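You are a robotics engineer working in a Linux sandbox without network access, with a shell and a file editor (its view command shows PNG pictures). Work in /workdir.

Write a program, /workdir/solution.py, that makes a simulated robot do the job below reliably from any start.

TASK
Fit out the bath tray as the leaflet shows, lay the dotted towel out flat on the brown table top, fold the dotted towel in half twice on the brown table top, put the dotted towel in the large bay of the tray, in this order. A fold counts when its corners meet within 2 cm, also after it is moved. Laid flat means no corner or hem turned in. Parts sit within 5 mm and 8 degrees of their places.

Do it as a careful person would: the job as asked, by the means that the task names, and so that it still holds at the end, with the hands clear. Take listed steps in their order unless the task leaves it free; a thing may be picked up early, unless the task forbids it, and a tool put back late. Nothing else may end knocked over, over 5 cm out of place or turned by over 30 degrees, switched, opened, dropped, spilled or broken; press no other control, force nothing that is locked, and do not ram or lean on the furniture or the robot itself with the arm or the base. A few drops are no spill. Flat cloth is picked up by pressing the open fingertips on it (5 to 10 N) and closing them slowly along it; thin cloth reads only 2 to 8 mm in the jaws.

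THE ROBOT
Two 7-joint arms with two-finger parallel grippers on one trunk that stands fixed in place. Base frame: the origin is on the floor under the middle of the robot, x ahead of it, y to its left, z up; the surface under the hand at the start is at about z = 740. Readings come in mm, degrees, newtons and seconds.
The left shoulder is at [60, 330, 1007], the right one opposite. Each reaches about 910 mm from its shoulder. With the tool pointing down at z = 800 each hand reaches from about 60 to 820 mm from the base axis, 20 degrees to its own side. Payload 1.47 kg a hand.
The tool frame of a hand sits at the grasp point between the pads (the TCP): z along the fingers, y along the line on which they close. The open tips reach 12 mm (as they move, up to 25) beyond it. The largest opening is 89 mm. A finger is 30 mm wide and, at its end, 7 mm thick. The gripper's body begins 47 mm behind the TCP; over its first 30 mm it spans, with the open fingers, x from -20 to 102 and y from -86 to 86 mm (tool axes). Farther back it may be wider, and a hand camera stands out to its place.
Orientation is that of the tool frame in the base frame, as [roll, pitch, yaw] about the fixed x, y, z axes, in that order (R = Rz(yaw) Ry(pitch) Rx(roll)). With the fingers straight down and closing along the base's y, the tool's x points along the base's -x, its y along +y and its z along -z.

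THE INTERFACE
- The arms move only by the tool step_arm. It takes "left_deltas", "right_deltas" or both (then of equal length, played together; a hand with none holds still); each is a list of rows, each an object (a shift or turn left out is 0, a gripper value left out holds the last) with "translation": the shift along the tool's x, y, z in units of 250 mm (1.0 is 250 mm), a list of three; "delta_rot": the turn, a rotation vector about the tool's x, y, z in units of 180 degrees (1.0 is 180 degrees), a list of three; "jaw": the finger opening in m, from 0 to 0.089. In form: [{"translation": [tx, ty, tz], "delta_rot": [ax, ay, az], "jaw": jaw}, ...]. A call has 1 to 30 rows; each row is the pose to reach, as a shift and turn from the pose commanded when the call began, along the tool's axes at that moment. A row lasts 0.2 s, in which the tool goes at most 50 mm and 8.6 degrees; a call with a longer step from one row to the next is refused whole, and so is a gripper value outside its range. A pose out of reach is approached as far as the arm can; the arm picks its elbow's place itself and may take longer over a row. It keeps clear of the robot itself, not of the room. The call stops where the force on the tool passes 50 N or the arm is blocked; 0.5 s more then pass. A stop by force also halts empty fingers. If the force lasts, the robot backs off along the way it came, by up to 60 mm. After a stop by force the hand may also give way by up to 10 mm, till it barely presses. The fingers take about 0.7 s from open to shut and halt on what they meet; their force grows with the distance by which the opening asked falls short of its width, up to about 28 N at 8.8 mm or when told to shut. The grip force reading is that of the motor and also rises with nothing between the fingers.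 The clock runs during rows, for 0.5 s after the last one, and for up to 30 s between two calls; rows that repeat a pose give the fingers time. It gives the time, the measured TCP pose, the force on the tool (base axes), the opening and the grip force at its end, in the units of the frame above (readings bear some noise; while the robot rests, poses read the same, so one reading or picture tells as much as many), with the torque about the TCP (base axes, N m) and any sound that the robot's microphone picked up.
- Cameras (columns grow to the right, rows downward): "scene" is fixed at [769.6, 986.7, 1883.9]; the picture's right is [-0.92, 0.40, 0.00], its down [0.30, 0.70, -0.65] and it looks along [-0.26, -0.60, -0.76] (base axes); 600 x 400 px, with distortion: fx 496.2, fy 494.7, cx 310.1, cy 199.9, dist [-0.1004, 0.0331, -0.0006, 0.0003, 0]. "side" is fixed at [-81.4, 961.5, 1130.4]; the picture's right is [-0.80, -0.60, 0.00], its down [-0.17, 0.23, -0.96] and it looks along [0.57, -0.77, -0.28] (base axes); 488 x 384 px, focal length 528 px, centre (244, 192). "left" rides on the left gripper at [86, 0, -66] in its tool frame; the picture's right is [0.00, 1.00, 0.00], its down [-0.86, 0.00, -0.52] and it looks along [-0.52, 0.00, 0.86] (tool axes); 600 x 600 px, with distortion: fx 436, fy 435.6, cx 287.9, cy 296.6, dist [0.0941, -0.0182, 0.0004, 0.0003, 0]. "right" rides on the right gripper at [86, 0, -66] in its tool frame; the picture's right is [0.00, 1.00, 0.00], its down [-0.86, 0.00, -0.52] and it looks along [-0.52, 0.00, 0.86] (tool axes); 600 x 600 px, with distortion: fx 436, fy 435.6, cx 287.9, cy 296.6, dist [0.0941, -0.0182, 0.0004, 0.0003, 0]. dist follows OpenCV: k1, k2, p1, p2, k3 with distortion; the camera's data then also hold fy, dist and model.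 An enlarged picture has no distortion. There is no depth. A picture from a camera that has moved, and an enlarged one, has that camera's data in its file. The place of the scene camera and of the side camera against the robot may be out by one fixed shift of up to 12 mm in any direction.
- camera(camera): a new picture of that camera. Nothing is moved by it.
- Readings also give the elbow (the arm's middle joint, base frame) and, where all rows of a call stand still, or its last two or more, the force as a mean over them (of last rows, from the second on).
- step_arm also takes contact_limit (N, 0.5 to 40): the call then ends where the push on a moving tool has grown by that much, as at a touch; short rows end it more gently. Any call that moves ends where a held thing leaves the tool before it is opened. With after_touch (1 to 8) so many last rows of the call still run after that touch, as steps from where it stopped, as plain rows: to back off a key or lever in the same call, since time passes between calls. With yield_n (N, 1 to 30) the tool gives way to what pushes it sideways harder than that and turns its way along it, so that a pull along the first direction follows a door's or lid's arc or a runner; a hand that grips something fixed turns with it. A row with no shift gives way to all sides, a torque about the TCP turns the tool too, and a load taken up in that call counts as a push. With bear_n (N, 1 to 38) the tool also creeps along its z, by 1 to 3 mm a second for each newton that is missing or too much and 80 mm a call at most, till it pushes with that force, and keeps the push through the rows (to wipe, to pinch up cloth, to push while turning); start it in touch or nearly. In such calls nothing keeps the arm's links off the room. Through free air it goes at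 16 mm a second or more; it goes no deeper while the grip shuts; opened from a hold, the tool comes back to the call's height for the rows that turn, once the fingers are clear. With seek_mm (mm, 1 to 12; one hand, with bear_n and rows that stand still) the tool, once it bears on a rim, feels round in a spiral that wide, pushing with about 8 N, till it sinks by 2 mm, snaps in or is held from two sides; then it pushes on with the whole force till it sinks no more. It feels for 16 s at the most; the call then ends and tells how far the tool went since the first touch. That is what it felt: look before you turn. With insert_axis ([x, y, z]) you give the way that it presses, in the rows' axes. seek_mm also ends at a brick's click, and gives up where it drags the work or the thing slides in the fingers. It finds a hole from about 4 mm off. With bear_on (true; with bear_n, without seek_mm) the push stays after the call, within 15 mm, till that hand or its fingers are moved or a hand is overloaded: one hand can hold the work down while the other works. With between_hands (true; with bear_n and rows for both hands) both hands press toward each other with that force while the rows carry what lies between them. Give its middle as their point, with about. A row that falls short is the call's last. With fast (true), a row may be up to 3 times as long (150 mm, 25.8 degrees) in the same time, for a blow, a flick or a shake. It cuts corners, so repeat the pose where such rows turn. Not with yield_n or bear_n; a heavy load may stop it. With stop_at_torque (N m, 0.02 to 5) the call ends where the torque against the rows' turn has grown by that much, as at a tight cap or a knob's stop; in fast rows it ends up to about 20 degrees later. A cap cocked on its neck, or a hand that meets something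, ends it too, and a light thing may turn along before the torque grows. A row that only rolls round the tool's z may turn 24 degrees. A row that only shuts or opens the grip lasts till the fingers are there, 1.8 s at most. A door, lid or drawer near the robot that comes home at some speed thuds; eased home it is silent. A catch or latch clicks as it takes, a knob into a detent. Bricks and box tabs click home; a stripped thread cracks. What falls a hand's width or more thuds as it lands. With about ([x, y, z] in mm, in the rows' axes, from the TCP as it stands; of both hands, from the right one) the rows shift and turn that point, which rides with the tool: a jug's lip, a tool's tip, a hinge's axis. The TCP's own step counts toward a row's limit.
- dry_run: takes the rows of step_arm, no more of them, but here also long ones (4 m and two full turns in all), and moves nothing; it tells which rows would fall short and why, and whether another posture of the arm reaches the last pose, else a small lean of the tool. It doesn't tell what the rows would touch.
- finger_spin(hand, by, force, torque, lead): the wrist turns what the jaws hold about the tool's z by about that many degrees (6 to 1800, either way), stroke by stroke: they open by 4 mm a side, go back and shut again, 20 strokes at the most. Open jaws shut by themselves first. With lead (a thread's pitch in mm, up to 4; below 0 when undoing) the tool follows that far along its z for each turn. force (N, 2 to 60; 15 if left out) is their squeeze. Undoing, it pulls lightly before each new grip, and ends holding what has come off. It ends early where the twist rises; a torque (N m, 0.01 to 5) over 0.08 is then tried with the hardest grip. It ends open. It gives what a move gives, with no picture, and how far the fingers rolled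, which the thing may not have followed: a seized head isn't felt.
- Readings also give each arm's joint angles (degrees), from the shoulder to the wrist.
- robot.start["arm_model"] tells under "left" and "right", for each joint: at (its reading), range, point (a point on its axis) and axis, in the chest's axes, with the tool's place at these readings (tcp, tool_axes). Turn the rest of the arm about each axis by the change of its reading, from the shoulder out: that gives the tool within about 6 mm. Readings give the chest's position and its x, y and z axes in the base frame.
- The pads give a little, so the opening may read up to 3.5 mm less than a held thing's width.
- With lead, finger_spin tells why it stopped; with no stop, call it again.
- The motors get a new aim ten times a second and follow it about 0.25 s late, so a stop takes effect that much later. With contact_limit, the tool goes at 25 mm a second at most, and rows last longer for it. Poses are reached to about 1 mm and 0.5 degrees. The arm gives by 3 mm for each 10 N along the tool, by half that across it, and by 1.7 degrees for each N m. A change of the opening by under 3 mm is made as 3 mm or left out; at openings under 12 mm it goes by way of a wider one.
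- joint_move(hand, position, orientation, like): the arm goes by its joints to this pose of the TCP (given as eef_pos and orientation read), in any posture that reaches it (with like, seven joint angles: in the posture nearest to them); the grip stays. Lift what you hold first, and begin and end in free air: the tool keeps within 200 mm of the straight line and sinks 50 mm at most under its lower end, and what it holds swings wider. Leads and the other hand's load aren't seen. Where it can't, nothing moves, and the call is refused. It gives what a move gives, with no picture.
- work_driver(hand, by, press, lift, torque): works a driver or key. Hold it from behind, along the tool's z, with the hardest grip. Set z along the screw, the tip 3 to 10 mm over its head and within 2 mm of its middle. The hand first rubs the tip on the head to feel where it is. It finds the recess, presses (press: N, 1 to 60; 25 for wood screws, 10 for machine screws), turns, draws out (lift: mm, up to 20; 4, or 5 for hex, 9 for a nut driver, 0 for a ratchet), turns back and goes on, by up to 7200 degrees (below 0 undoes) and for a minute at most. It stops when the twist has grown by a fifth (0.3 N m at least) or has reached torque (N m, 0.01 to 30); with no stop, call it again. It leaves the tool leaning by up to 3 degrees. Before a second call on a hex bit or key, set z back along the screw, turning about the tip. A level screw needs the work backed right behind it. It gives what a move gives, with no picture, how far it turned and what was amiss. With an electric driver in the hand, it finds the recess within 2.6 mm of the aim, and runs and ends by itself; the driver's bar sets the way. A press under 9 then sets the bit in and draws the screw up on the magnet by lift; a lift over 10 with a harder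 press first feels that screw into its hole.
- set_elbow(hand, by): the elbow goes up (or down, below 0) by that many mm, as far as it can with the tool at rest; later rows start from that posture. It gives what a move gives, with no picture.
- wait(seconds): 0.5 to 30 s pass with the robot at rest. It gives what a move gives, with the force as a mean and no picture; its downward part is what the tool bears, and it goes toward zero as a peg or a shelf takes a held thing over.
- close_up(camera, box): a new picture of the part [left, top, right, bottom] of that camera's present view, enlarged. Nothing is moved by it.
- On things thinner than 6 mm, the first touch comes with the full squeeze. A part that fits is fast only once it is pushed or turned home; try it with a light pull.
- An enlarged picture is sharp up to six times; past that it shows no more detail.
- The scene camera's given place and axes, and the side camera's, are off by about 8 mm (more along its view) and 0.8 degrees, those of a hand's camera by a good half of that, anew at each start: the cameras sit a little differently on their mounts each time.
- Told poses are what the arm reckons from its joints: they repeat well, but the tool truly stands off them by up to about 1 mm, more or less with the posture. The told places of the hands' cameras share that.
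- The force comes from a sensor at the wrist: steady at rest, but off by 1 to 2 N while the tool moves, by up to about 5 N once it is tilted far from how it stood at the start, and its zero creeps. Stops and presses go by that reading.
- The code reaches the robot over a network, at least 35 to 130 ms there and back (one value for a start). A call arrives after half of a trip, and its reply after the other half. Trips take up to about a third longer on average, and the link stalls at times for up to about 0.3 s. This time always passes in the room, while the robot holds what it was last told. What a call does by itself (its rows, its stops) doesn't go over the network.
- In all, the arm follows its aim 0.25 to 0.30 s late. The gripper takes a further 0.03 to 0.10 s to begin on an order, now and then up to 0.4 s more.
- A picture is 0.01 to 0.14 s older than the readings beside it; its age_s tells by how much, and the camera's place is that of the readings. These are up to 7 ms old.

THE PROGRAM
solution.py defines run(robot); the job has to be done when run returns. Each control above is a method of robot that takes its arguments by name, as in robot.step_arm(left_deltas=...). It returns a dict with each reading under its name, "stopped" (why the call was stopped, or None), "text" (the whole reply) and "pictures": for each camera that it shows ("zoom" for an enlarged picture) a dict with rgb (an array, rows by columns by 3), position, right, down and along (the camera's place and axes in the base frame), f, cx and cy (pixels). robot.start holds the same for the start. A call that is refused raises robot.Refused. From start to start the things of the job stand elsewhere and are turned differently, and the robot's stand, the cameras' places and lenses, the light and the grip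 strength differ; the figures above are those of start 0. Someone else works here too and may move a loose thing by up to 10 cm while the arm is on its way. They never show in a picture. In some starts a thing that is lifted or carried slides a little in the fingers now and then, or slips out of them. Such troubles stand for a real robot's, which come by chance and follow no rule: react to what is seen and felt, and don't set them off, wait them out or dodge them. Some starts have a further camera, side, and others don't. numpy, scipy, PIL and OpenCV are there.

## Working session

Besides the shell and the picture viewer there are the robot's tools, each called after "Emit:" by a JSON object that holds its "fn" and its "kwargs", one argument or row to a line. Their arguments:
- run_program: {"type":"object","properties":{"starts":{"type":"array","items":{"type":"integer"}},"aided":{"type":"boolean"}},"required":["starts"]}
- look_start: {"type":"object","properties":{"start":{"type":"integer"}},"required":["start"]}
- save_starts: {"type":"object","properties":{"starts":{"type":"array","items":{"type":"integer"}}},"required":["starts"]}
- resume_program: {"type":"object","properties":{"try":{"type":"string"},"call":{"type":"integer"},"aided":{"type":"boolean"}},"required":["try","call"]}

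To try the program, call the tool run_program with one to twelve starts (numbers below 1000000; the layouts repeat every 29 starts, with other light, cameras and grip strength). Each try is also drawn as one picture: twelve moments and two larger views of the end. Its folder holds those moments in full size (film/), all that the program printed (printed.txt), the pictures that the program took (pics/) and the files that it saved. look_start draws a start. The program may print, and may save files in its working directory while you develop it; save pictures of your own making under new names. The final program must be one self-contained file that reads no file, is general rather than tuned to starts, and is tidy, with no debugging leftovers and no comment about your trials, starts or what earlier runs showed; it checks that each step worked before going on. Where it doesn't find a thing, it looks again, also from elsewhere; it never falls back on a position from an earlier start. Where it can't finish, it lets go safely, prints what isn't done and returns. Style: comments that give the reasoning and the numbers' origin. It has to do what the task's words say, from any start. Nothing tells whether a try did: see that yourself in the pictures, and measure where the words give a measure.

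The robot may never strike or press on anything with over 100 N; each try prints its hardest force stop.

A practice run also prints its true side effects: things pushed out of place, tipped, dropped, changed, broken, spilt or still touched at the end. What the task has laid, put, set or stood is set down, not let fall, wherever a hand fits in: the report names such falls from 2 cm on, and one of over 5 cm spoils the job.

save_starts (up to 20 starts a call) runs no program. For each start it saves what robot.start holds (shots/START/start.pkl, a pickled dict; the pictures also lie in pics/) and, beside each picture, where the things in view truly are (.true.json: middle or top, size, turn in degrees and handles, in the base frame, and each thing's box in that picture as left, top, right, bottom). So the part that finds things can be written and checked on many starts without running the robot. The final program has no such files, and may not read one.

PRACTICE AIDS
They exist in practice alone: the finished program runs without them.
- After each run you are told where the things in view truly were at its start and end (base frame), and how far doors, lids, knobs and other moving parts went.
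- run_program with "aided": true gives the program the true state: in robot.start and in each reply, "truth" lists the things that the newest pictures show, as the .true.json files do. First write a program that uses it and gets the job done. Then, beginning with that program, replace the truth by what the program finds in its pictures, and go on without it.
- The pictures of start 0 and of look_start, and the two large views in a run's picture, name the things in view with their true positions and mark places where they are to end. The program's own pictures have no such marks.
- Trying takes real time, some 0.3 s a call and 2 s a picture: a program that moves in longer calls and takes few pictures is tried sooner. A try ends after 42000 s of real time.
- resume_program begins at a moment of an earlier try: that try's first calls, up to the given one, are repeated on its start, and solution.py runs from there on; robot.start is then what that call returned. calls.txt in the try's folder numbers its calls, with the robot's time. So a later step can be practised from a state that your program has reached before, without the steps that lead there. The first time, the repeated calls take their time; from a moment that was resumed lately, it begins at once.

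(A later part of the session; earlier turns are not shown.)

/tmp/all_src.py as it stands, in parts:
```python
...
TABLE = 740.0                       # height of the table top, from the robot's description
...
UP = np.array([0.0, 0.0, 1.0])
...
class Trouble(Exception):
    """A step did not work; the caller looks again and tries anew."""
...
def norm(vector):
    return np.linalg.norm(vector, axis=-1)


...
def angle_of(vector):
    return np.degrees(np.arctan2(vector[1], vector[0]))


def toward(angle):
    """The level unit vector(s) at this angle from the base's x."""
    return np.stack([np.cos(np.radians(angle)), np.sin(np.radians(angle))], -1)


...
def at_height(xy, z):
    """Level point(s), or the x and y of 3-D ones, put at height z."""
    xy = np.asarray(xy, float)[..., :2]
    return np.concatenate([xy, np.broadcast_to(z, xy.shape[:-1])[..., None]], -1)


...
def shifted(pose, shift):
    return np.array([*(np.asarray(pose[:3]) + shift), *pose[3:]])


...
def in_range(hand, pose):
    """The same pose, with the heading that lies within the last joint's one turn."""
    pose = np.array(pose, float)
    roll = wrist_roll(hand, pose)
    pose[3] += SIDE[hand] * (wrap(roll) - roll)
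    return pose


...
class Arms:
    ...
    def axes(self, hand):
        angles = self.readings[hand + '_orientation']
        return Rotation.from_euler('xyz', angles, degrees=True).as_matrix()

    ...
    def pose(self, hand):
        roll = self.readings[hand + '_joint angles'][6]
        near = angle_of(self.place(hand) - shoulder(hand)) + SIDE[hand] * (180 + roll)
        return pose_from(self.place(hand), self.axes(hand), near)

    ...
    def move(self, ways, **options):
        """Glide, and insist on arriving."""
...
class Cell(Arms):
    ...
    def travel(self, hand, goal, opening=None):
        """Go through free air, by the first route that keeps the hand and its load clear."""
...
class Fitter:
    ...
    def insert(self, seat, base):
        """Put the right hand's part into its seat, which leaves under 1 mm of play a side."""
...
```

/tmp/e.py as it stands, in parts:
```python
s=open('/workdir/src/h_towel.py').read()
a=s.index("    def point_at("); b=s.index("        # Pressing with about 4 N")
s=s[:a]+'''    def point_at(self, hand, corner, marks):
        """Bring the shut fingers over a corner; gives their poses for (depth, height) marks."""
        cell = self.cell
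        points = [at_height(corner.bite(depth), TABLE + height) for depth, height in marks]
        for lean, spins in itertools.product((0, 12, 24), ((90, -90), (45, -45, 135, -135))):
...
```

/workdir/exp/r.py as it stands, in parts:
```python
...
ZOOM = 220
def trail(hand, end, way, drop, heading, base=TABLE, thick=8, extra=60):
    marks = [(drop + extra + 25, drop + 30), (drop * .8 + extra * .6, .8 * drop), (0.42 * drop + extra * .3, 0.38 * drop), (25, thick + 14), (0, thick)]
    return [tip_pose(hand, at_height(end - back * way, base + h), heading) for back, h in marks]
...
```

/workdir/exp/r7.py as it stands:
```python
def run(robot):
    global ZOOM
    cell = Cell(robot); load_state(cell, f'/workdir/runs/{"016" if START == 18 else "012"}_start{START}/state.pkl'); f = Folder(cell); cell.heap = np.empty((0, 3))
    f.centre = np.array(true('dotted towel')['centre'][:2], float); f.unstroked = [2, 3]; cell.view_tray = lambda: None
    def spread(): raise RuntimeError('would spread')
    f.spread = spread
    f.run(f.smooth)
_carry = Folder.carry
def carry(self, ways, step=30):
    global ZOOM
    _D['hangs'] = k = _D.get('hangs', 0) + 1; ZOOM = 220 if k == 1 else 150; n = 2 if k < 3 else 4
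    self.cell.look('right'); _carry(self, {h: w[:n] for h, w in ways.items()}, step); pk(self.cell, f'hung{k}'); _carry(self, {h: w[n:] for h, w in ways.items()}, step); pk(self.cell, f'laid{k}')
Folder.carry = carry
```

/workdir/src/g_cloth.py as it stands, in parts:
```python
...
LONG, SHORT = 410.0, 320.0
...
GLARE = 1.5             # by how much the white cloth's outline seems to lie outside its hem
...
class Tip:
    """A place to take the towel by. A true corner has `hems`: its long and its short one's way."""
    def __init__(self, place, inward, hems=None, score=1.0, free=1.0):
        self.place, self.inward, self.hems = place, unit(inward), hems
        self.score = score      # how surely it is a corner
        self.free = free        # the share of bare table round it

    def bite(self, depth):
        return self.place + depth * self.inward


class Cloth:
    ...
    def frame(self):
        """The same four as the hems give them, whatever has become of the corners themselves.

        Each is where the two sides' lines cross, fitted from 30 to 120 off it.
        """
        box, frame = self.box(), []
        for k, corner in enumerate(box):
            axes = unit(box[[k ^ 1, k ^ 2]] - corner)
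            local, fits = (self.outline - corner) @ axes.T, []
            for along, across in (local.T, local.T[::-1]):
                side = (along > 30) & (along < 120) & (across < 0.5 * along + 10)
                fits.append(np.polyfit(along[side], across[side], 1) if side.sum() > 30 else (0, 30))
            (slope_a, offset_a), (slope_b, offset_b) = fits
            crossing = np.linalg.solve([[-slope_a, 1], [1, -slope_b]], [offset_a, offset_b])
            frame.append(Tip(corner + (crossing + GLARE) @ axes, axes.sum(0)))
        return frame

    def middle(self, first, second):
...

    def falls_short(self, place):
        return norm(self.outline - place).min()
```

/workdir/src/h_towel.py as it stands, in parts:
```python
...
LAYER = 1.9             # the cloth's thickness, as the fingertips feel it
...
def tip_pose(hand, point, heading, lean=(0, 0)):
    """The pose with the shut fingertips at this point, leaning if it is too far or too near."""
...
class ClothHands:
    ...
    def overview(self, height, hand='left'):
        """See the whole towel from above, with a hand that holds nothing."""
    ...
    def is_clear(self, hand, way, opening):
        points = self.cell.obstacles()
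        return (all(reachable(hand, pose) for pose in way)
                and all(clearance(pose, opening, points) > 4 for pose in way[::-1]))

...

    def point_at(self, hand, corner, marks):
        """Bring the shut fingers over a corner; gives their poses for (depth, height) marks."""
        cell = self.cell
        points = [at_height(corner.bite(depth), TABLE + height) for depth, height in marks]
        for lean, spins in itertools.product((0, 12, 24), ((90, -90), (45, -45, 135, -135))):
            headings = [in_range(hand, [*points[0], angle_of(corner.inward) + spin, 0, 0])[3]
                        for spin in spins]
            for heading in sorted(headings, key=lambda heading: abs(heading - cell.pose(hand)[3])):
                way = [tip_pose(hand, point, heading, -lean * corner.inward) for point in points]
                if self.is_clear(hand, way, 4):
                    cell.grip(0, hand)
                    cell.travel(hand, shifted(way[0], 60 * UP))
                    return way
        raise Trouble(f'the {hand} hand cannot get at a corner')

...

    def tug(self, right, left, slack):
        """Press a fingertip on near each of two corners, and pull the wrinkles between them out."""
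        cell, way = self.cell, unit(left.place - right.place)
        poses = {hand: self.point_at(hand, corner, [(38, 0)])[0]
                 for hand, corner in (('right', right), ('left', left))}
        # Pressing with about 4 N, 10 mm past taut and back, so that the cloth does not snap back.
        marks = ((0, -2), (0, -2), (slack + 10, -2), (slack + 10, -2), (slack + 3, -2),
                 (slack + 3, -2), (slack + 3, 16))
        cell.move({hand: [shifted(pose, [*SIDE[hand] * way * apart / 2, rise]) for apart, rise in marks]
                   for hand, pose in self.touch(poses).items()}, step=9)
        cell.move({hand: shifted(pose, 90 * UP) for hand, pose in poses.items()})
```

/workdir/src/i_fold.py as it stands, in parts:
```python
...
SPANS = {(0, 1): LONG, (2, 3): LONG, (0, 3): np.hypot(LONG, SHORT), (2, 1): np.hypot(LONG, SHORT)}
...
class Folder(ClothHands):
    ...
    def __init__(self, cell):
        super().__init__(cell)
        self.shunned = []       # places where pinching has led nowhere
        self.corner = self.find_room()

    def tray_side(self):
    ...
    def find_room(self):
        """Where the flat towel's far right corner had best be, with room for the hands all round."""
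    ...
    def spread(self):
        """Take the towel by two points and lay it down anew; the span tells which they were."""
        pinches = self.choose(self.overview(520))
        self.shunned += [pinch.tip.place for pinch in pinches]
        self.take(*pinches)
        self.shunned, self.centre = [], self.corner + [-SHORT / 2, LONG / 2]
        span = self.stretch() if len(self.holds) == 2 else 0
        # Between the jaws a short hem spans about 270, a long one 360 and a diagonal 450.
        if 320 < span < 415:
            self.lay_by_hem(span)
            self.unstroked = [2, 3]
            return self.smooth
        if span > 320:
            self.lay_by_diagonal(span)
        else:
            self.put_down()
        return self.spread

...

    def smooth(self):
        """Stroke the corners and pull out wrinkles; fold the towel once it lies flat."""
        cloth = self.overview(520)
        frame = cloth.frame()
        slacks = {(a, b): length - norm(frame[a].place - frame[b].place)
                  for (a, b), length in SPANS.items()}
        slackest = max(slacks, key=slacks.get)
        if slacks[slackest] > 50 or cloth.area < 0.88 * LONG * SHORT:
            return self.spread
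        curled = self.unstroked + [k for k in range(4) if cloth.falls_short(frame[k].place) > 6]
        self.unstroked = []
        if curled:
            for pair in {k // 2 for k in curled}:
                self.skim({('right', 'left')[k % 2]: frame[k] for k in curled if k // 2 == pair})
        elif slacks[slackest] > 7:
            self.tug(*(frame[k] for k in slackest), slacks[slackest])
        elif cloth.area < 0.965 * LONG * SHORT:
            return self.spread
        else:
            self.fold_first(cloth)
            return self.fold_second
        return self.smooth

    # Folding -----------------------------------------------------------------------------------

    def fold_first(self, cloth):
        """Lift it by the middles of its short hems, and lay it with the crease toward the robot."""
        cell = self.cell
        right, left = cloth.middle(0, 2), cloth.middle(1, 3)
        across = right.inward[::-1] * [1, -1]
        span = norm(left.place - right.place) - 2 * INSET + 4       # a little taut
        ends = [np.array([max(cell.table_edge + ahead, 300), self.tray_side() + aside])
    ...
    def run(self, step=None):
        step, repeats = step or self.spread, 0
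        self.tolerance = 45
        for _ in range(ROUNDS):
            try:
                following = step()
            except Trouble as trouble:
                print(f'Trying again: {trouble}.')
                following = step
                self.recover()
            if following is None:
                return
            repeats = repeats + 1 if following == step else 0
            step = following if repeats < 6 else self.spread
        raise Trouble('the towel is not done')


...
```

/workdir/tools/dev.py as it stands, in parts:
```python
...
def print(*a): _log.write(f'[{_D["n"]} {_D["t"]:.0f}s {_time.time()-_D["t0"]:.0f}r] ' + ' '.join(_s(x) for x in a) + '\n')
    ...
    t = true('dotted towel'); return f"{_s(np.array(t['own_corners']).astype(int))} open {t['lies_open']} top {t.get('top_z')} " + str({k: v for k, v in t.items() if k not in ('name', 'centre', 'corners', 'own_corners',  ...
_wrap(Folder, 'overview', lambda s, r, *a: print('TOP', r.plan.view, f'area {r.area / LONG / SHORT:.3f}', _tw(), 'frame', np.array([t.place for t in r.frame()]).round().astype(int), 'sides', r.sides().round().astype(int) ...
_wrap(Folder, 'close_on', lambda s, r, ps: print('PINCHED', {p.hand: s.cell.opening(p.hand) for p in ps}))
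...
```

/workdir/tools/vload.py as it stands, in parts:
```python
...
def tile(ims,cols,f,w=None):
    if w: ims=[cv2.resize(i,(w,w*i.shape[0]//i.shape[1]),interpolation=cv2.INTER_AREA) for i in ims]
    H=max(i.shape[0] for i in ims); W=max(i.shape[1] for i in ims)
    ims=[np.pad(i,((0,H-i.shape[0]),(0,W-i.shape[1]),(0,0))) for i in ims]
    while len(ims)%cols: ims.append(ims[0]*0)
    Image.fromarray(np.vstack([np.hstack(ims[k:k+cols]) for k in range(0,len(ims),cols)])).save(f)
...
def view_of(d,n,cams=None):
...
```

```bash
cd /workdir; cut -c1-260 runs/021_start18/log.txt | head -70; cat tools/vs.py
```

```text
[0 0s 1154r] ROOM [699.0,-92.0] [34.0,65.0]
[0 0s 1154r] > smooth
[1 217s 1158r]   . step_ l1 [437.8,128.7,1160.2,179.9,21.4,-0.0] F[0.8,-0.4,0.1] w88.8 g0 q[39,-23,-4,114,-14,72,38]
[2 217s 1159r]   look left view0
[2 217s 1160r] TOP view0 area 0.955 [[361,-79,741],[678,-59,741],[682,322,751],[382,309,750]] open 0.94 top 758.0  frame [[361,-77],[397,332],[683,-65],[684,318]] sides [322,287,410,383] blunt [1,5,7,0] tips [<C- 361,-80 a47 s1.00 f1.0>,<C- 684,319 a-143 s0.94
[2 217s 1160r] > skim {right:<pt 683,-65 a135 s1.00 f1.0>,left:<pt 684,318 a-135 s1.00 f1.0>}
[3 220s 1167r]   . step_ r1 [364.1,-542.7,1021.4,-194.5,-0.1,-0.3] F[0.2,0.0,-0.2] w0.0 g22 q[20,-31,-44,128,-22,77,0]
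[4 224s 1177r]   . step_ r14 [644.1,-25.5,849.8,-134.9,-0.2,0.1] F[0.2,-0.1,-0.5] w0.0 g23 q[41,46,-20,72,16,65,-26]
[5 225s 1180r]   . step_ l1 [438.0,128.9,1159.8,179.9,21.3,-0.0] F[0.5,-0.5,0.0] w0.0 g23 q[39,-23,-4,114,-14,72,38]
[6 228s 1188r]   . step_ l9 [645.0,279.7,849.0,134.7,-0.2,0.2] F[0.9,-0.7,0.9] w0.0 g23 q[20,31,-18,96,11,55,-48]
[7 229s 1192r]   . step_ l2 [643.8,280.0,788.7,135.0,-0.0,-0.1] F[0.7,-0.1,-0.1] w0.0 g23 q[20,36,-18,99,15,47,-50] r2 [644.7,-27.2,789.6,-135.1,0.1,0.1] F[0.3,-0.5,0.2] w0.0 g22 q[40,50,-19,75,17,58,-26]
[8 232s 1212r]   . step_ l11 [691.7,326.6,789.6,135.0,-0.0,-0.1] F[0.5,-0.6,-0.3] w0.0 g22 q[13,44,-17,85,15,53,-53] r11 [691.8,-73.4,788.5,-135.0,0.1,-0.3] F[0.1,0.2,-0.3] w0.0 g23 q[34,56,-20,64,18,62,-31]
[9 233s 1221r]   . step_ l3 [645.4,278.8,859.3,134.9,0.1,0.2] F[0.3,-0.7,0.1] w0.0 g23 q[21,30,-19,96,11,56,-47] r3 [644.5,-26.2,860.1,-135.1,-0.3,0.1] F[0.1,0.1,0.4] w0.0 g23 q[40,46,-20,71,16,66,-26]
[9 233s 1221r] > smooth
[10 236s 1231r]   . step_ r14 [361.1,-541.1,1019.7,-197.7,0.3,0.1] F[0.2,-0.1,-0.3] w88.8 g0 q[20,-32,-45,128,-23,77,4]
[11 239s 1238r]   . step_ l9 [438.3,128.3,1159.4,180.1,21.3,0.1] F[0.8,-0.8,0.0] w88.8 g0 q[40,-23,-4,114,-15,72,38]
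[12 239s 1240r]   look left view1
[13 240s 1243r]   . step_ l1 [461.6,105.8,1160.5,180.0,21.1,0.1] F[0.4,-0.5,-0.2] w88.8 g0 q[40,-16,-4,108,-14,71,38]
[14 240s 1244r]   look left view2
[14 240s 1245r] TOP view2 area 1.000 [[388,-105,741],[706,-85,741],[694,316,750],[386,286,754]] open 0.98 top 755.0  frame [[389,-102],[394,307],[710,-94],[695,312]] sides [321,301,410,407] blunt [2,5,9,0] tips [<C- 388,-106 a47 s1.00 f1.0>,<C- 695,314 a-134 s
[14 240s 1245r] > skim {right:<pt 710,-94 a136 s1.00 f1.0>}
[15 243s 1250r]   . step_ r1 [361.7,-541.5,1020.0,-197.7,0.2,-0.1] F[0.3,0.1,0.0] w0.0 g23 q[20,-32,-45,128,-23,77,3]
[16 247s 1260r]   . step_ r14 [670.7,-56.5,850.4,-133.6,-0.0,0.1] F[0.4,-0.2,-0.1] w0.0 g22 q[38,49,-23,68,19,67,-31]
[17 249s 1266r]   . step_ r2 [670.6,-55.3,787.8,-133.6,-0.2,-0.1] F[0.0,0.0,-0.2] w0.0 g23 q[38,54,-21,70,20,60,-32]
[18 252s 1286r]   . step_ r11 [718.7,-102.8,789.0,-134.1,-0.1,-0.0] F[0.1,0.0,-0.5] w0.0 g23 q[29,61,-20,56,19,66,-35]
[19 254s 1297r]   . step_ r3 [670.3,-56.0,859.0,-133.6,0.2,0.1] F[0.0,0.1,0.0] w0.0 g23 q[38,48,-23,67,18,68,-31]
[19 254s 1297r] > smooth
[20 257s 1306r]   . step_ r14 [362.9,-542.5,1020.8,-192.7,0.1,-0.2] F[0.1,0.2,0.0] w88.8 g0 q[22,-33,-46,128,-24,77,0]
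[21 258s 1308r]   . step_ l1 [461.1,105.7,1159.9,180.0,21.1,0.1] F[0.7,-0.5,0.2] w88.8 g0 q[40,-16,-4,108,-14,71,38]
[22 258s 1310r]   look left view3
[23 259s 1313r]   . step_ l1 [485.8,78.1,1159.8,180.0,21.0,0.1] F[0.5,-0.1,1.0] w88.8 g0 q[40,-10,-4,102,-14,71,39]
[24 259s 1315r]   look left view4
[24 259s 1316r] TOP view4 area 1.004 [[418,-135,741],[736,-110,741],[719,291,750],[417,261,760]] open 0.99 top 760.0  frame [[420,-131],[399,277],[740,-118],[719,287]] sides [321,320,409,406] blunt [2,16,10,0] tips [<C- 418,-135 a48 s1.00 f1.0>,<C- 719,290 a-1
[24 259s 1316r] > skim {left:<pt 399,277 a-43 s1.00 f1.0>}
[25 262s 1322r]   . step_ l1 [485.6,78.0,1159.1,180.0,21.1,0.1] F[0.7,-0.5,0.3] w0.0 g18 q[40,-10,-4,102,-14,71,39]
[26 264s 1330r]   . step_ l9 [439.6,239.8,849.0,227.1,0.0,-0.1] F[0.8,-1.0,0.0] w0.0 g19 q[26,-4,-13,143,-1,41,61]
[27 265s 1334r]   . step_ l2 [439.0,239.8,788.6,227.0,-0.1,-0.1] F[0.8,-0.5,0.0] w0.0 g19 q[26,5,-12,146,2,30,59]
[28 268s 1352r]   . step_ l11 [390.5,285.4,790.4,227.3,-0.1,0.1] F[0.9,-0.6,-0.3] w0.0 g19 q[22,-5,-15,157,-3,28,57]
[29 269s 1356r]   . step_ l3 [439.9,239.1,859.0,227.3,-0.2,0.2] F[1.0,-0.4,-0.1] w0.0 g19 q[25,-5,-11,142,-2,43,62]
[29 269s 1356r] > skim {right:<pt 740,-118 a137 s1.00 f1.0>}
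[30 271s 1361r]   . step_ r1 [363.4,-542.4,1021.0,-192.7,0.2,-0.2] F[0.2,-0.1,-0.1] w0.0 g23 q[22,-33,-46,128,-24,77,-1]
[31 275s 1377r]   . step_ r16 [699.3,-79.6,850.6,-312.7,-0.4,0.2] F[0.0,0.1,-0.3] w0.0 g23 q[34,55,-25,58,22,72,145]
[32 277s 1382r]   . step_ r2 [700.9,-81.5,788.1,-312.7,-0.1,-0.2] F[-0.1,0.3,-0.1] w0.0 g22 q[35,59,-24,61,23,65,144]
[33 280s 1398r]   . step_ r11 [748.2,-127.2,790.3,-313.1,2.0,0.8] F[0.2,0.0,-0.4] w0.0 g23 q[26,66,-23,48,23,68,141]
[34 281s 1403r]   . step_ r3 [699.8,-79.4,859.4,-312.7,0.5,-0.2] F[0.5,0.0,0.3] w0.0 g23 q[35,54,-25,58,20,72,145]
[34 281s 1403r] > smooth
[35 286s 1415r]   . step_ r14 [363.8,-542.1,1021.0,-335.0,-0.4,-0.2] F[0.1,0.2,0.4] w88.8 g0 q[24,-33,-47,127,-24,78,142]
[36 288s 1420r]   . step_ l9 [486.1,78.9,1159.6,179.5,21.1,-0.2] F[0.7,-0.4,-0.6] w88.8 g0 q[39,-10,-3,102,-13,71,38]
[37 288s 1422r]   look left view5
[37 288s 1422r] TOP view5 area 1.011 [[420,-135,741],[737,-111,741],[719,291,749],[406,271,758]] open 0.99 top 758.0  frame [[421,-133],[400,276],[743,-120],[720,288]] sides [322,320,409,408] blunt [1,2,10,0] tips [<C- 420,-136 a49 s1.00 f1.0>,<C- 720,290 a-13
[37 288s 1422r] > skim {right:<pt 743,-120 a137 s1.00 f1.0>}
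[38 291s 1431r]   . step_ r1 [363.3,-542.4,1020.9,-335.0,-0.4,-0.2] F[0.2,0.4,-0.1] w0.0 g23 q[24,-33,-47,127,-24,78,142]
[39 295s 1443r]   . step_ r14 [703.0,-83.3,852.2,-312.7,-0.1,-0.0] F[-0.1,0.1,0.2] w0.0 g23 q[34,55,-25,57,22,72,145]
[40 297s 1447r]   . step_ r2 [702.4,-82.3,789.6,-312.2,-0.2,0.3] F[-0.1,-0.1,0.1] w0.0 g23 q[34,59,-24,60,23,65,143]
[41 300s 1464r]   . step_ r11 [749.5,-128.7,789.6,-312.7,4.1,1.2] F[0.1,0.3,0.0] w0.0 g23 q[28,63,-24,54,24,63,140]
[42 302s 1468r]   . step_ r3 [701.8,-82.6,859.1,-312.7,0.2,-0.3] F[-0.2,0.1,0.3] w0.0 g22 q[34,54,-25,57,21,72,145]
[42 302s 1468r] > smooth
[43 306s 1477r]   . step_ r14 [365.8,-543.4,1018.6,-334.7,0.0,0.1] F[0.0,0.1,-0.1] w88.8 g0 q[25,-33,-48,128,-24,77,142]
[44 307s 1479r]   . step_ l1 [489.5,77.0,1159.5,180.2,21.2,-0.0] F[1.0,-0.2,0.2] w88.8 g0 q[39,-9,-2,101,-13,71,39]
[45 307s 1481r]   look left view6
[45 307s 1482r] TOP view6 area 1.009 [[420,-135,741],[737,-111,741],[719,291,749],[406,271,758]] open 0.99 top 758.0  frame [[421,-132],[400,275],[742,-120],[719,287]] sides [322,319,408,408] blunt [2,2,10,0] tips [<C- 420,-136 a49 s1.00 f1.0>,<C- 720,289 a-13
[45 307s 1482r] > skim {right:<pt 742,-120 a137 s1.00 f1.0>}
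[46 310s 1490r]   . step_ r1 [365.0,-544.2,1018.4,-334.7,0.0,0.1] F[0.0,0.2,0.1] w0.0 g23 q[24,-33,-48,128,-25,77,142]
[47 313s 1499r]   . step_ r14 [703.4,-83.8,848.9,-313.0,-0.3,-0.0] F[0.5,-0.2,0.5] w0.0 g23 q[35,56,-28,56,24,73,144]
[48 314s 1503r]   . step_ r2 [701.7,-82.9,789.7,-312.5,0.3,-0.1] F[0.3,-0.3,0.2] w0.0 g22 q[36,59,-27,61,25,65,143]
[49 317s 1517r]   . step_ r11 [749.9,-128.9,790.8,-312.9,3.6,1.2] F[0.3,0.1,0.0] w0.0 g22 q[28,64,-26,52,26,65,139]
[50 319s 1521r]   . step_ r3 [701.1,-83.6,858.2,-312.6,0.4,0.1] F[0.2,0.1,0.0] w0.0 g23 q[35,54,-27,58,23,72,144]
[50 319s 1521r] > smooth
[51 324s 1531r]   . step_ r14 [363.7,-540.8,1021.4,-334.9,-0.1,-0.2] F[0.5,0.1,0.2] w88.8 g0 q[26,-35,-48,127,-26,79,144]
[52 324s 1533r]   . step_ l1 [489.7,77.5,1159.2,180.1,20.9,0.3] F[0.6,-0.1,-0.2] w88.8 g0 q[39,-9,-2,101,-14,71,39]
#!/usr/bin/env python3
"""vs.py cols w run n n n [run n n ...] : raw hand views"""
exec(open('/workdir/tools/vload.py').read())
os.system("rm -f /tmp/v/a.png"); ims=[]; a,b=(int(k) for k in os.environ.get('CROP','60,500').split(','))
for t in sys.argv[3:]:
    if 'start' in t: d=t; continue
    v=view_of(d,int(t)); im=v.rgb.astype(np.uint8)[a:b,300-(b-a)//2:300+(b-a)//2].copy(); cv2.putText(im,f'{d[9:]} v{t} {v.s["hand"][0]}',(5,20),0,.6,(0,255,0),2); ims.append(im)
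tile(ims,int(sys.argv[1]),'/tmp/v/a.png',int(sys.argv[2]))
```

```bash
cd /workdir; CROP=0,600 python3 tools/vs.py 2 600 021_start18 0 2 4 7
```

```text
(no output)
```

View /tmp/v/a.png

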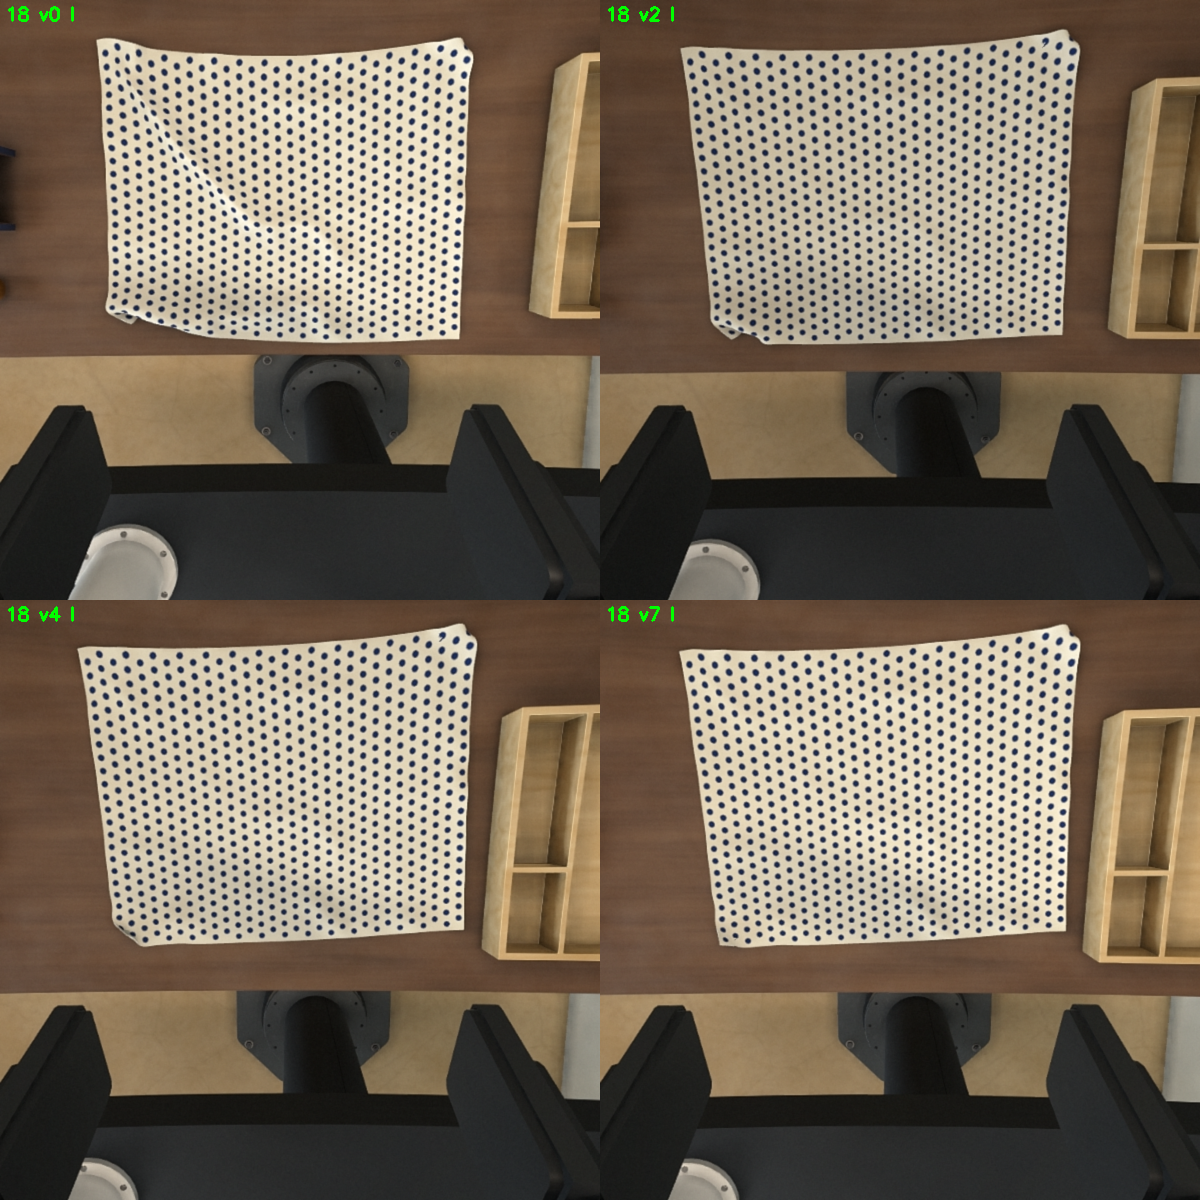

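```bash
cd /workdir; cat tools/vload.py; python3 - <<'E'
exec(open('/workdir/tools/vload.py').read())
ims=[]
for n,(u,v) in ((0,(460,50)),(2,(465,45)),(4,(462,38)),(7,(465,38)),(0,(120,310)),(2,(130,325)),(4,(130,330)),(7,(130,330))):
    w=view_of('021_start18',n); im=w.rgb.astype(np.uint8)[max(v-36,0):v+36,u-36:u+36]
    ims.append(cv2.resize(im,(300,300),interpolation=cv2.INTER_CUBIC))
tile(ims,4,'/tmp/v/a.png',300)
print([t for t in w.s['truth'] if 'towel' in t['name']])
E
ls runs/021_start18; cat runs/021_start18/printed.txt | head
```

```text
import pickle,glob,time,sys,os
src=''.join(open(f).read() for f in sorted(glob.glob('/workdir/src/[a-y]_*.py')))
open('/tmp/all_src.py','w').write(src)
exec(compile(src,'/tmp/all_src.py','exec'))
from PIL import Image
NAMES={'bottle stand':STAND,'blue soap dish':DISH,'yuzu soap':SOAP,'small body wash bottle':GREEN,'small conditioner bottle':PLAIN,'small shampoo bottle':ORANGE,'cypress bath tray':TRAY}
def true_things(truth):
    return {NAMES[t['name']]:Thing(NAMES[t['name']],t['centre'],turn(UP*(t['yaw']+90))) for t in truth if t['name'] in NAMES}
def load(d):
    S=[s for s in pickle.load(open(d+'/shots.pkl','rb')) if any(s['pic'].get('dist',[0]))]
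    cams={h:Camera() for h in SIDE}; V=[]; T={}; raw={}
    for s in S:
        v=View(s['pic'],cams[s['hand']],s['pos'],s['rot'],s['w']); v.tag=s['tag']; V.append(v)
        if v.camera.table_tones is None: v.camera.table_tones=np.median(tones(v.rgb[:360]).reshape(-1,3),0)
        T.update(true_things(s['truth'])); raw.update({t['name']:t for t in s['truth']})
    return V,T,raw
def draw(view,things,scale=1):
    im=cv2.resize(view.rgb.astype(np.uint8),None,fx=scale,fy=scale,interpolation=cv2.INTER_CUBIC)
    cs,_=cv2.findContours(view.open_sight,cv2.RETR_LIST,cv2.CHAIN_APPROX_NONE)
    cv2.drawContours(im,[c*scale for c in cs],-1,(255,0,255),1)
    for t in things:
        for p in view.project(t.world(visible_edges(view,t)[:,:3])):
            cv2.circle(im,tuple(int(round(k)) for k in (p+.5)*scale-.5),1,(255,0,0),-1)
    return im
def tile(ims,cols,f,w=None):
    if w: ims=[cv2.resize(i,(w,w*i.shape[0]//i.shape[1]),interpolation=cv2.INTER_AREA) for i in ims]
    H=max(i.shape[0] for i in ims); W=max(i.shape[1] for i in ims)
    ims=[np.pad(i,((0,H-i.shape[0]),(0,W-i.shape[1]),(0,0))) for i in ims]
    while len(ims)%cols: ims.append(ims[0]*0)
    Image.fromarray(np.vstack([np.hstack(ims[k:k+cols]) for k in range(0,len(ims),cols)])).save(f)
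BY={k.name:k for k in NAMES.values()}
def view_of(d,n,cams=None):
    s=pickle.load(open(f'/workdir/runs/{d}/views/{n}.pkl','rb'))
    pic=dict(s['pic']); pic['rgb']=cv2.imdecode(pic['rgb'],1)
    if cams is None: c=Camera(); c.mount=s['mount']
    else: c=cams[s['hand']]
    c.table_tones=s['tones']
    v=View(pic,c,s['pos'],s['rot'],s['w']); v.s=s; v.number=n
    v.things={BY[k]:Thing(BY[k],*t) for k,t in s['things'].items()}
    v.true=true_things(s['truth'] or []); v.raw={t['name']:t for t in s['truth'] or []}
    v.loads={h:Thing(BY[t[0]],s['pos']+s['rot']@t[1],s['rot']@t[2]) for h,t in s['loads'].items() if h==s['hand']}
    return v
np.set_printoptions(precision=2,suppress=True,linewidth=200)
[{'name': 'dotted towel', 'centre': [570.0, 79.0, 741.0], 'corners': [[407.0, 271.0, 758.0], [420.0, -136.0, 741.0], [744.0, -104.0, 750.0], [719.0, 291.0, 749.0]], 'top_z': 758.0, 'own_corners': [[420.0, -136.0, 741.0], [737.0, -111.0, 741.0], [719.0, 291.0, 749.0], [407.0, 271.0, 758.0]], 'lies_open': 0.99}]
calls.txt
film
film.png
log.txt
pics
printed.txt
solution.py
state.pkl
views
EXC
```

View /tmp/v/a.png

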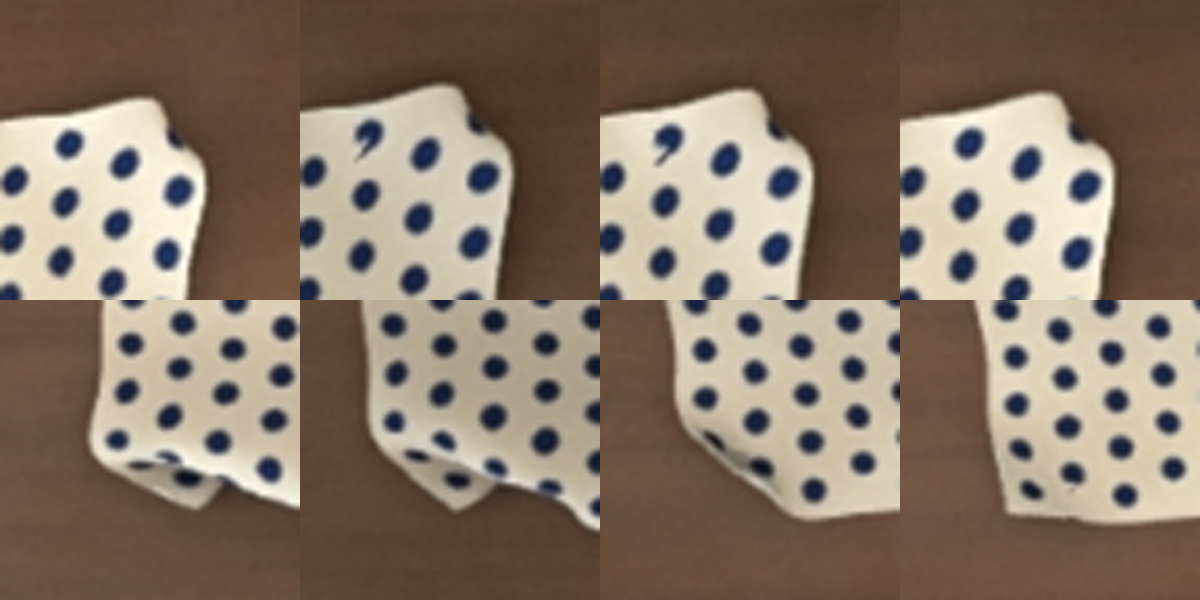

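```bash
cd /workdir; cat tools/sub.py; python3 - <<'E'
import sys; sys.path.insert(0,'tools')
s=open('src/h_towel.py').read()
a=s.index("    def point_at("); b=s.index("    def tug(")
s=s[:a]+'''    def point_at(self, hand, corner, marks, spin=90):
        """Bring the shut fingers over a corner; gives their poses for (depth, height) marks."""
        cell = self.cell
        points = [at_height(corner.bite(depth), TABLE + height) for depth, height in marks]
        for extra, lean in itertools.product((0, 45, -45, 90), (0, 12, 24)):
            headings = [in_range(hand, [*points[0], heading, 0, 0])[3]
                        for heading in angle_of(corner.inward) + spin + extra + np.array([0, 180])]
            for heading in sorted(headings, key=lambda heading: abs(heading - cell.pose(hand)[3])):
                way = [tip_pose(hand, point, heading, -lean * corner.inward) for point in points]
                if self.is_clear(hand, way, 4):
                    cell.travel(hand, shifted(way[0], 60 * UP), 0)
                    return way
        raise Trouble(f'the {hand} hand cannot get at a corner')

    def trace(self, ways):
        self.cell.move({hand: way[0] for hand, way in ways.items()})
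        self.cell.move(ways, step=12)
        self.cell.move({hand: shifted(way[-1], 80 * UP) for hand, way in ways.items()})

    def stroke(self, corners):
        """Lay these hands' corners over outward and pat them down.

        The fingertip swings round the kink: pushing at its root would drag the whole towel.
        """
        ways = {}
        for hand, corner in corners.items():
            kink = max(corner.missing, 19)
            arc = [kink + 7, LAYER] + 0.72 * kink * toward([15, 55, 90, 125, 160])
            marks = [(2 * kink + 15, 20), (2 * kink + 15, 4), *arc, (11, 0), (11, 0), (11, 10)]
            ways[hand] = self.point_at(hand, corner, marks)
        self.trace(ways)

    def rub(self, hand, corner):
        """Roll out a tip that is tucked under: it stays on the table as the top is pushed in."""
        far = 22 + 2 * corner.missing
        marks = ((12, 20), (12, 1), (12, 1), (far, 0), (far, 0), (far, 10))
        self.trace({hand: self.point_at(hand, corner, marks, spin=0)})

'''+s[b:]
open('src/h_towel.py','w').write(s)

s=open('src/g_cloth.py').read()
s=s.replace("""        self.free = free        # the share of bare table round it
""","""        self.free = free        # the share of bare table round it
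        self.missing = 0.0      # by how much the cloth falls short of it
""")
s=s.replace("""            frame.append(Tip(corner + (crossing + GLARE) @ axes, axes.sum(0)))
""","""            frame.append(Tip(corner + (crossing + GLARE) @ axes, axes.sum(0)))
            frame[k].missing = norm(self.outline - frame[k].place).min()
""")
s=s[:s.index("\n    def falls_short")]
open('src/g_cloth.py','w').write(s)

s=open('src/i_fold.py').read()
a=s.index("    def smooth("); b=s.index("    # Folding ---")
s=s[:a]+'''    def smooth(self):
        """Pull out wrinkles and see to the corners; fold the towel once it lies flat."""
        cloth = self.overview(520)
        frame = cloth.frame()
        missing = np.array([corner.missing for corner in frame])
        slack, right, left = max((length - norm(frame[a].place - frame[b].place), a, b)
                                 for (a, b), length in SPANS.items())
        # From above, a tip that stands up looks much like a flat one, so each is stroked once.
        due = np.flatnonzero((self.strokes == 0) | (missing > 6) & (self.strokes < 4))
        if slack > 50 or cloth.area < 0.88 * LONG * SHORT:
            return self.spread
        if slack > 7 and missing[[right, left]].max() < 15 and self.tugs < 5:
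            self.tugs += 1
            self.tug(frame[right], frame[left], slack)
        elif len(due):
            self.strokes[due] += 1
            for pair in ((0, 1), (2, 3)):
                corners = {hand: k for hand, k in zip(('right', 'left'), pair) if k in due}
                # What a stroke has not brought out is tucked under.
                for hand in [hand for hand, k in corners.items() if self.strokes[k] % 2 == 0]:
                    self.rub(hand, frame[corners.pop(hand)])
                if corners:
                    self.stroke({hand: frame[k] for hand, k in corners.items()})
        elif cloth.area < 0.965 * LONG * SHORT or missing.max() > 12:
            return self.spread
        else:
            self.fold_first(cloth)
            return self.fold_second
        return self.smooth

'''+s[b:]
s=s.replace("            self.unstroked = [2, 3]\n","            self.strokes, self.tugs = np.zeros(4), 0\n")
s=s.replace("""        self.corner = self.find_room()
""","""        self.strokes, self.tugs = np.zeros(4), 0    # since the towel was last laid down
        self.corner = self.find_room()
""")
s=s.replace("repeats < 6","repeats < 10")
open('src/i_fold.py','w').write(s)
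s=open('tools/dev.py').read()
s=s.replace("round(r.falls_short(t.place))","round(t.missing)").replace("'skim'","'stroke', 'rub'")
open('tools/dev.py','w').write(s)
E
tail -5 src/g_cloth.py; grep -n "skim\|falls_short" src/* tools/*.py exp/r7.py; sed -i 's/^def trail(hand/def old_trail(hand/' exp/r.py; sh tools/build.sh dev exp/r.py exp/r7.py
```

```text
def sub(f,a,b,c=1):
    f='/workdir/'+f; s=open(f).read(); assert a in s,(f,a); open(f,'w').write(s.replace(a,b,c))
def between(f,a,b,new):
    f='/workdir/'+f; s=open(f).read(); i=s.index(a); j=s.index(b,i+1) if b else len(s); open(f,'w').write(s[:i]+new+s[j:])

    def sides(self):
        """The lengths of the frame's right, left, near and far side."""
        places = np.array([corner.place for corner in self.frame()])
        return norm(places[[0, 1, 0, 2]] - places[[2, 3, 1, 3]])
tools/mocktest.py:16:    f.unstroked=[0,1,2,3]; attempt('skim',f.smooth)
2216 solution.py
```

Emit:
{"fn": "resume_program", "kwargs": {
  "try": "012_start18",
  "call": 109,
  "aided": true
}}

```text
start 18: the program ran to its end; ended at 297 s after 32 calls; force stops 0; side effects: none; picture: runs/022_start18/film.png
truly, at the start (base frame, mm): bottle stand middle [439.0, 316.0, 765.0], turned -89.0 degrees; small shampoo bottle middle [423.0, 465.0, 785.0], turned 150.0 degrees; small conditioner bottle middle [429.0, 242.0, 785.0], turned 57.0 degrees; small body wash bottle middle [496.0, 414.0, 785.0], turned 30.0 degrees; blue soap dish middle [663.0, 318.0, 765.0], turned 67.0 degrees; yuzu soap middle [728.0, 462.0, 753.0], turned -159.0 degrees; dotted towel middle [564.0, 29.0, 760.0], its own corners [[571.0, 30.0, 741.0], [669.0, -25.0, 746.0], [464.0, 15.0, 760.0], [398.0, 48.0, 741.0]], 23%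 lying open; brown table top top [690.0, 0.0, 740.0], turned -90.0 degrees; large bay of the tray top [525.0, -330.0, 746.0], turned -90.0 degrees; cypress bath tray middle [525.0, -300.0, 761.0], turned -90.0 degrees
truly, at the end (base frame, mm): bottle stand middle [626.0, 592.0, 765.0], turned -60.0 degrees; small shampoo bottle middle [423.0, 465.0, 785.0], turned 150.0 degrees; small conditioner bottle middle [405.0, 593.0, 785.0], turned 114.0 degrees; small body wash bottle middle [485.0, 593.0, 785.0], turned 51.0 degrees; blue soap dish middle [535.0, 452.0, 765.0], turned 83.0 degrees; yuzu soap middle [725.0, 472.0, 753.0], turned -158.0 degrees; dotted towel middle [544.0, 96.0, 747.0], its own corners [[391.0, -78.0, 741.0], [698.0, -81.0, 741.0], [692.0, 259.0, 747.0], [419.0, 283.0, 761.0]], 78% lying open; brown table top top [690.0, 0.0, 740.0], turned -90.0 degrees; large bay of the tray top [525.0, -330.0, 746.0], turned -90.0 degrees; cypress bath tray middle [525.0, -300.0, 761.0], turned -90.0 degrees
EXC
```

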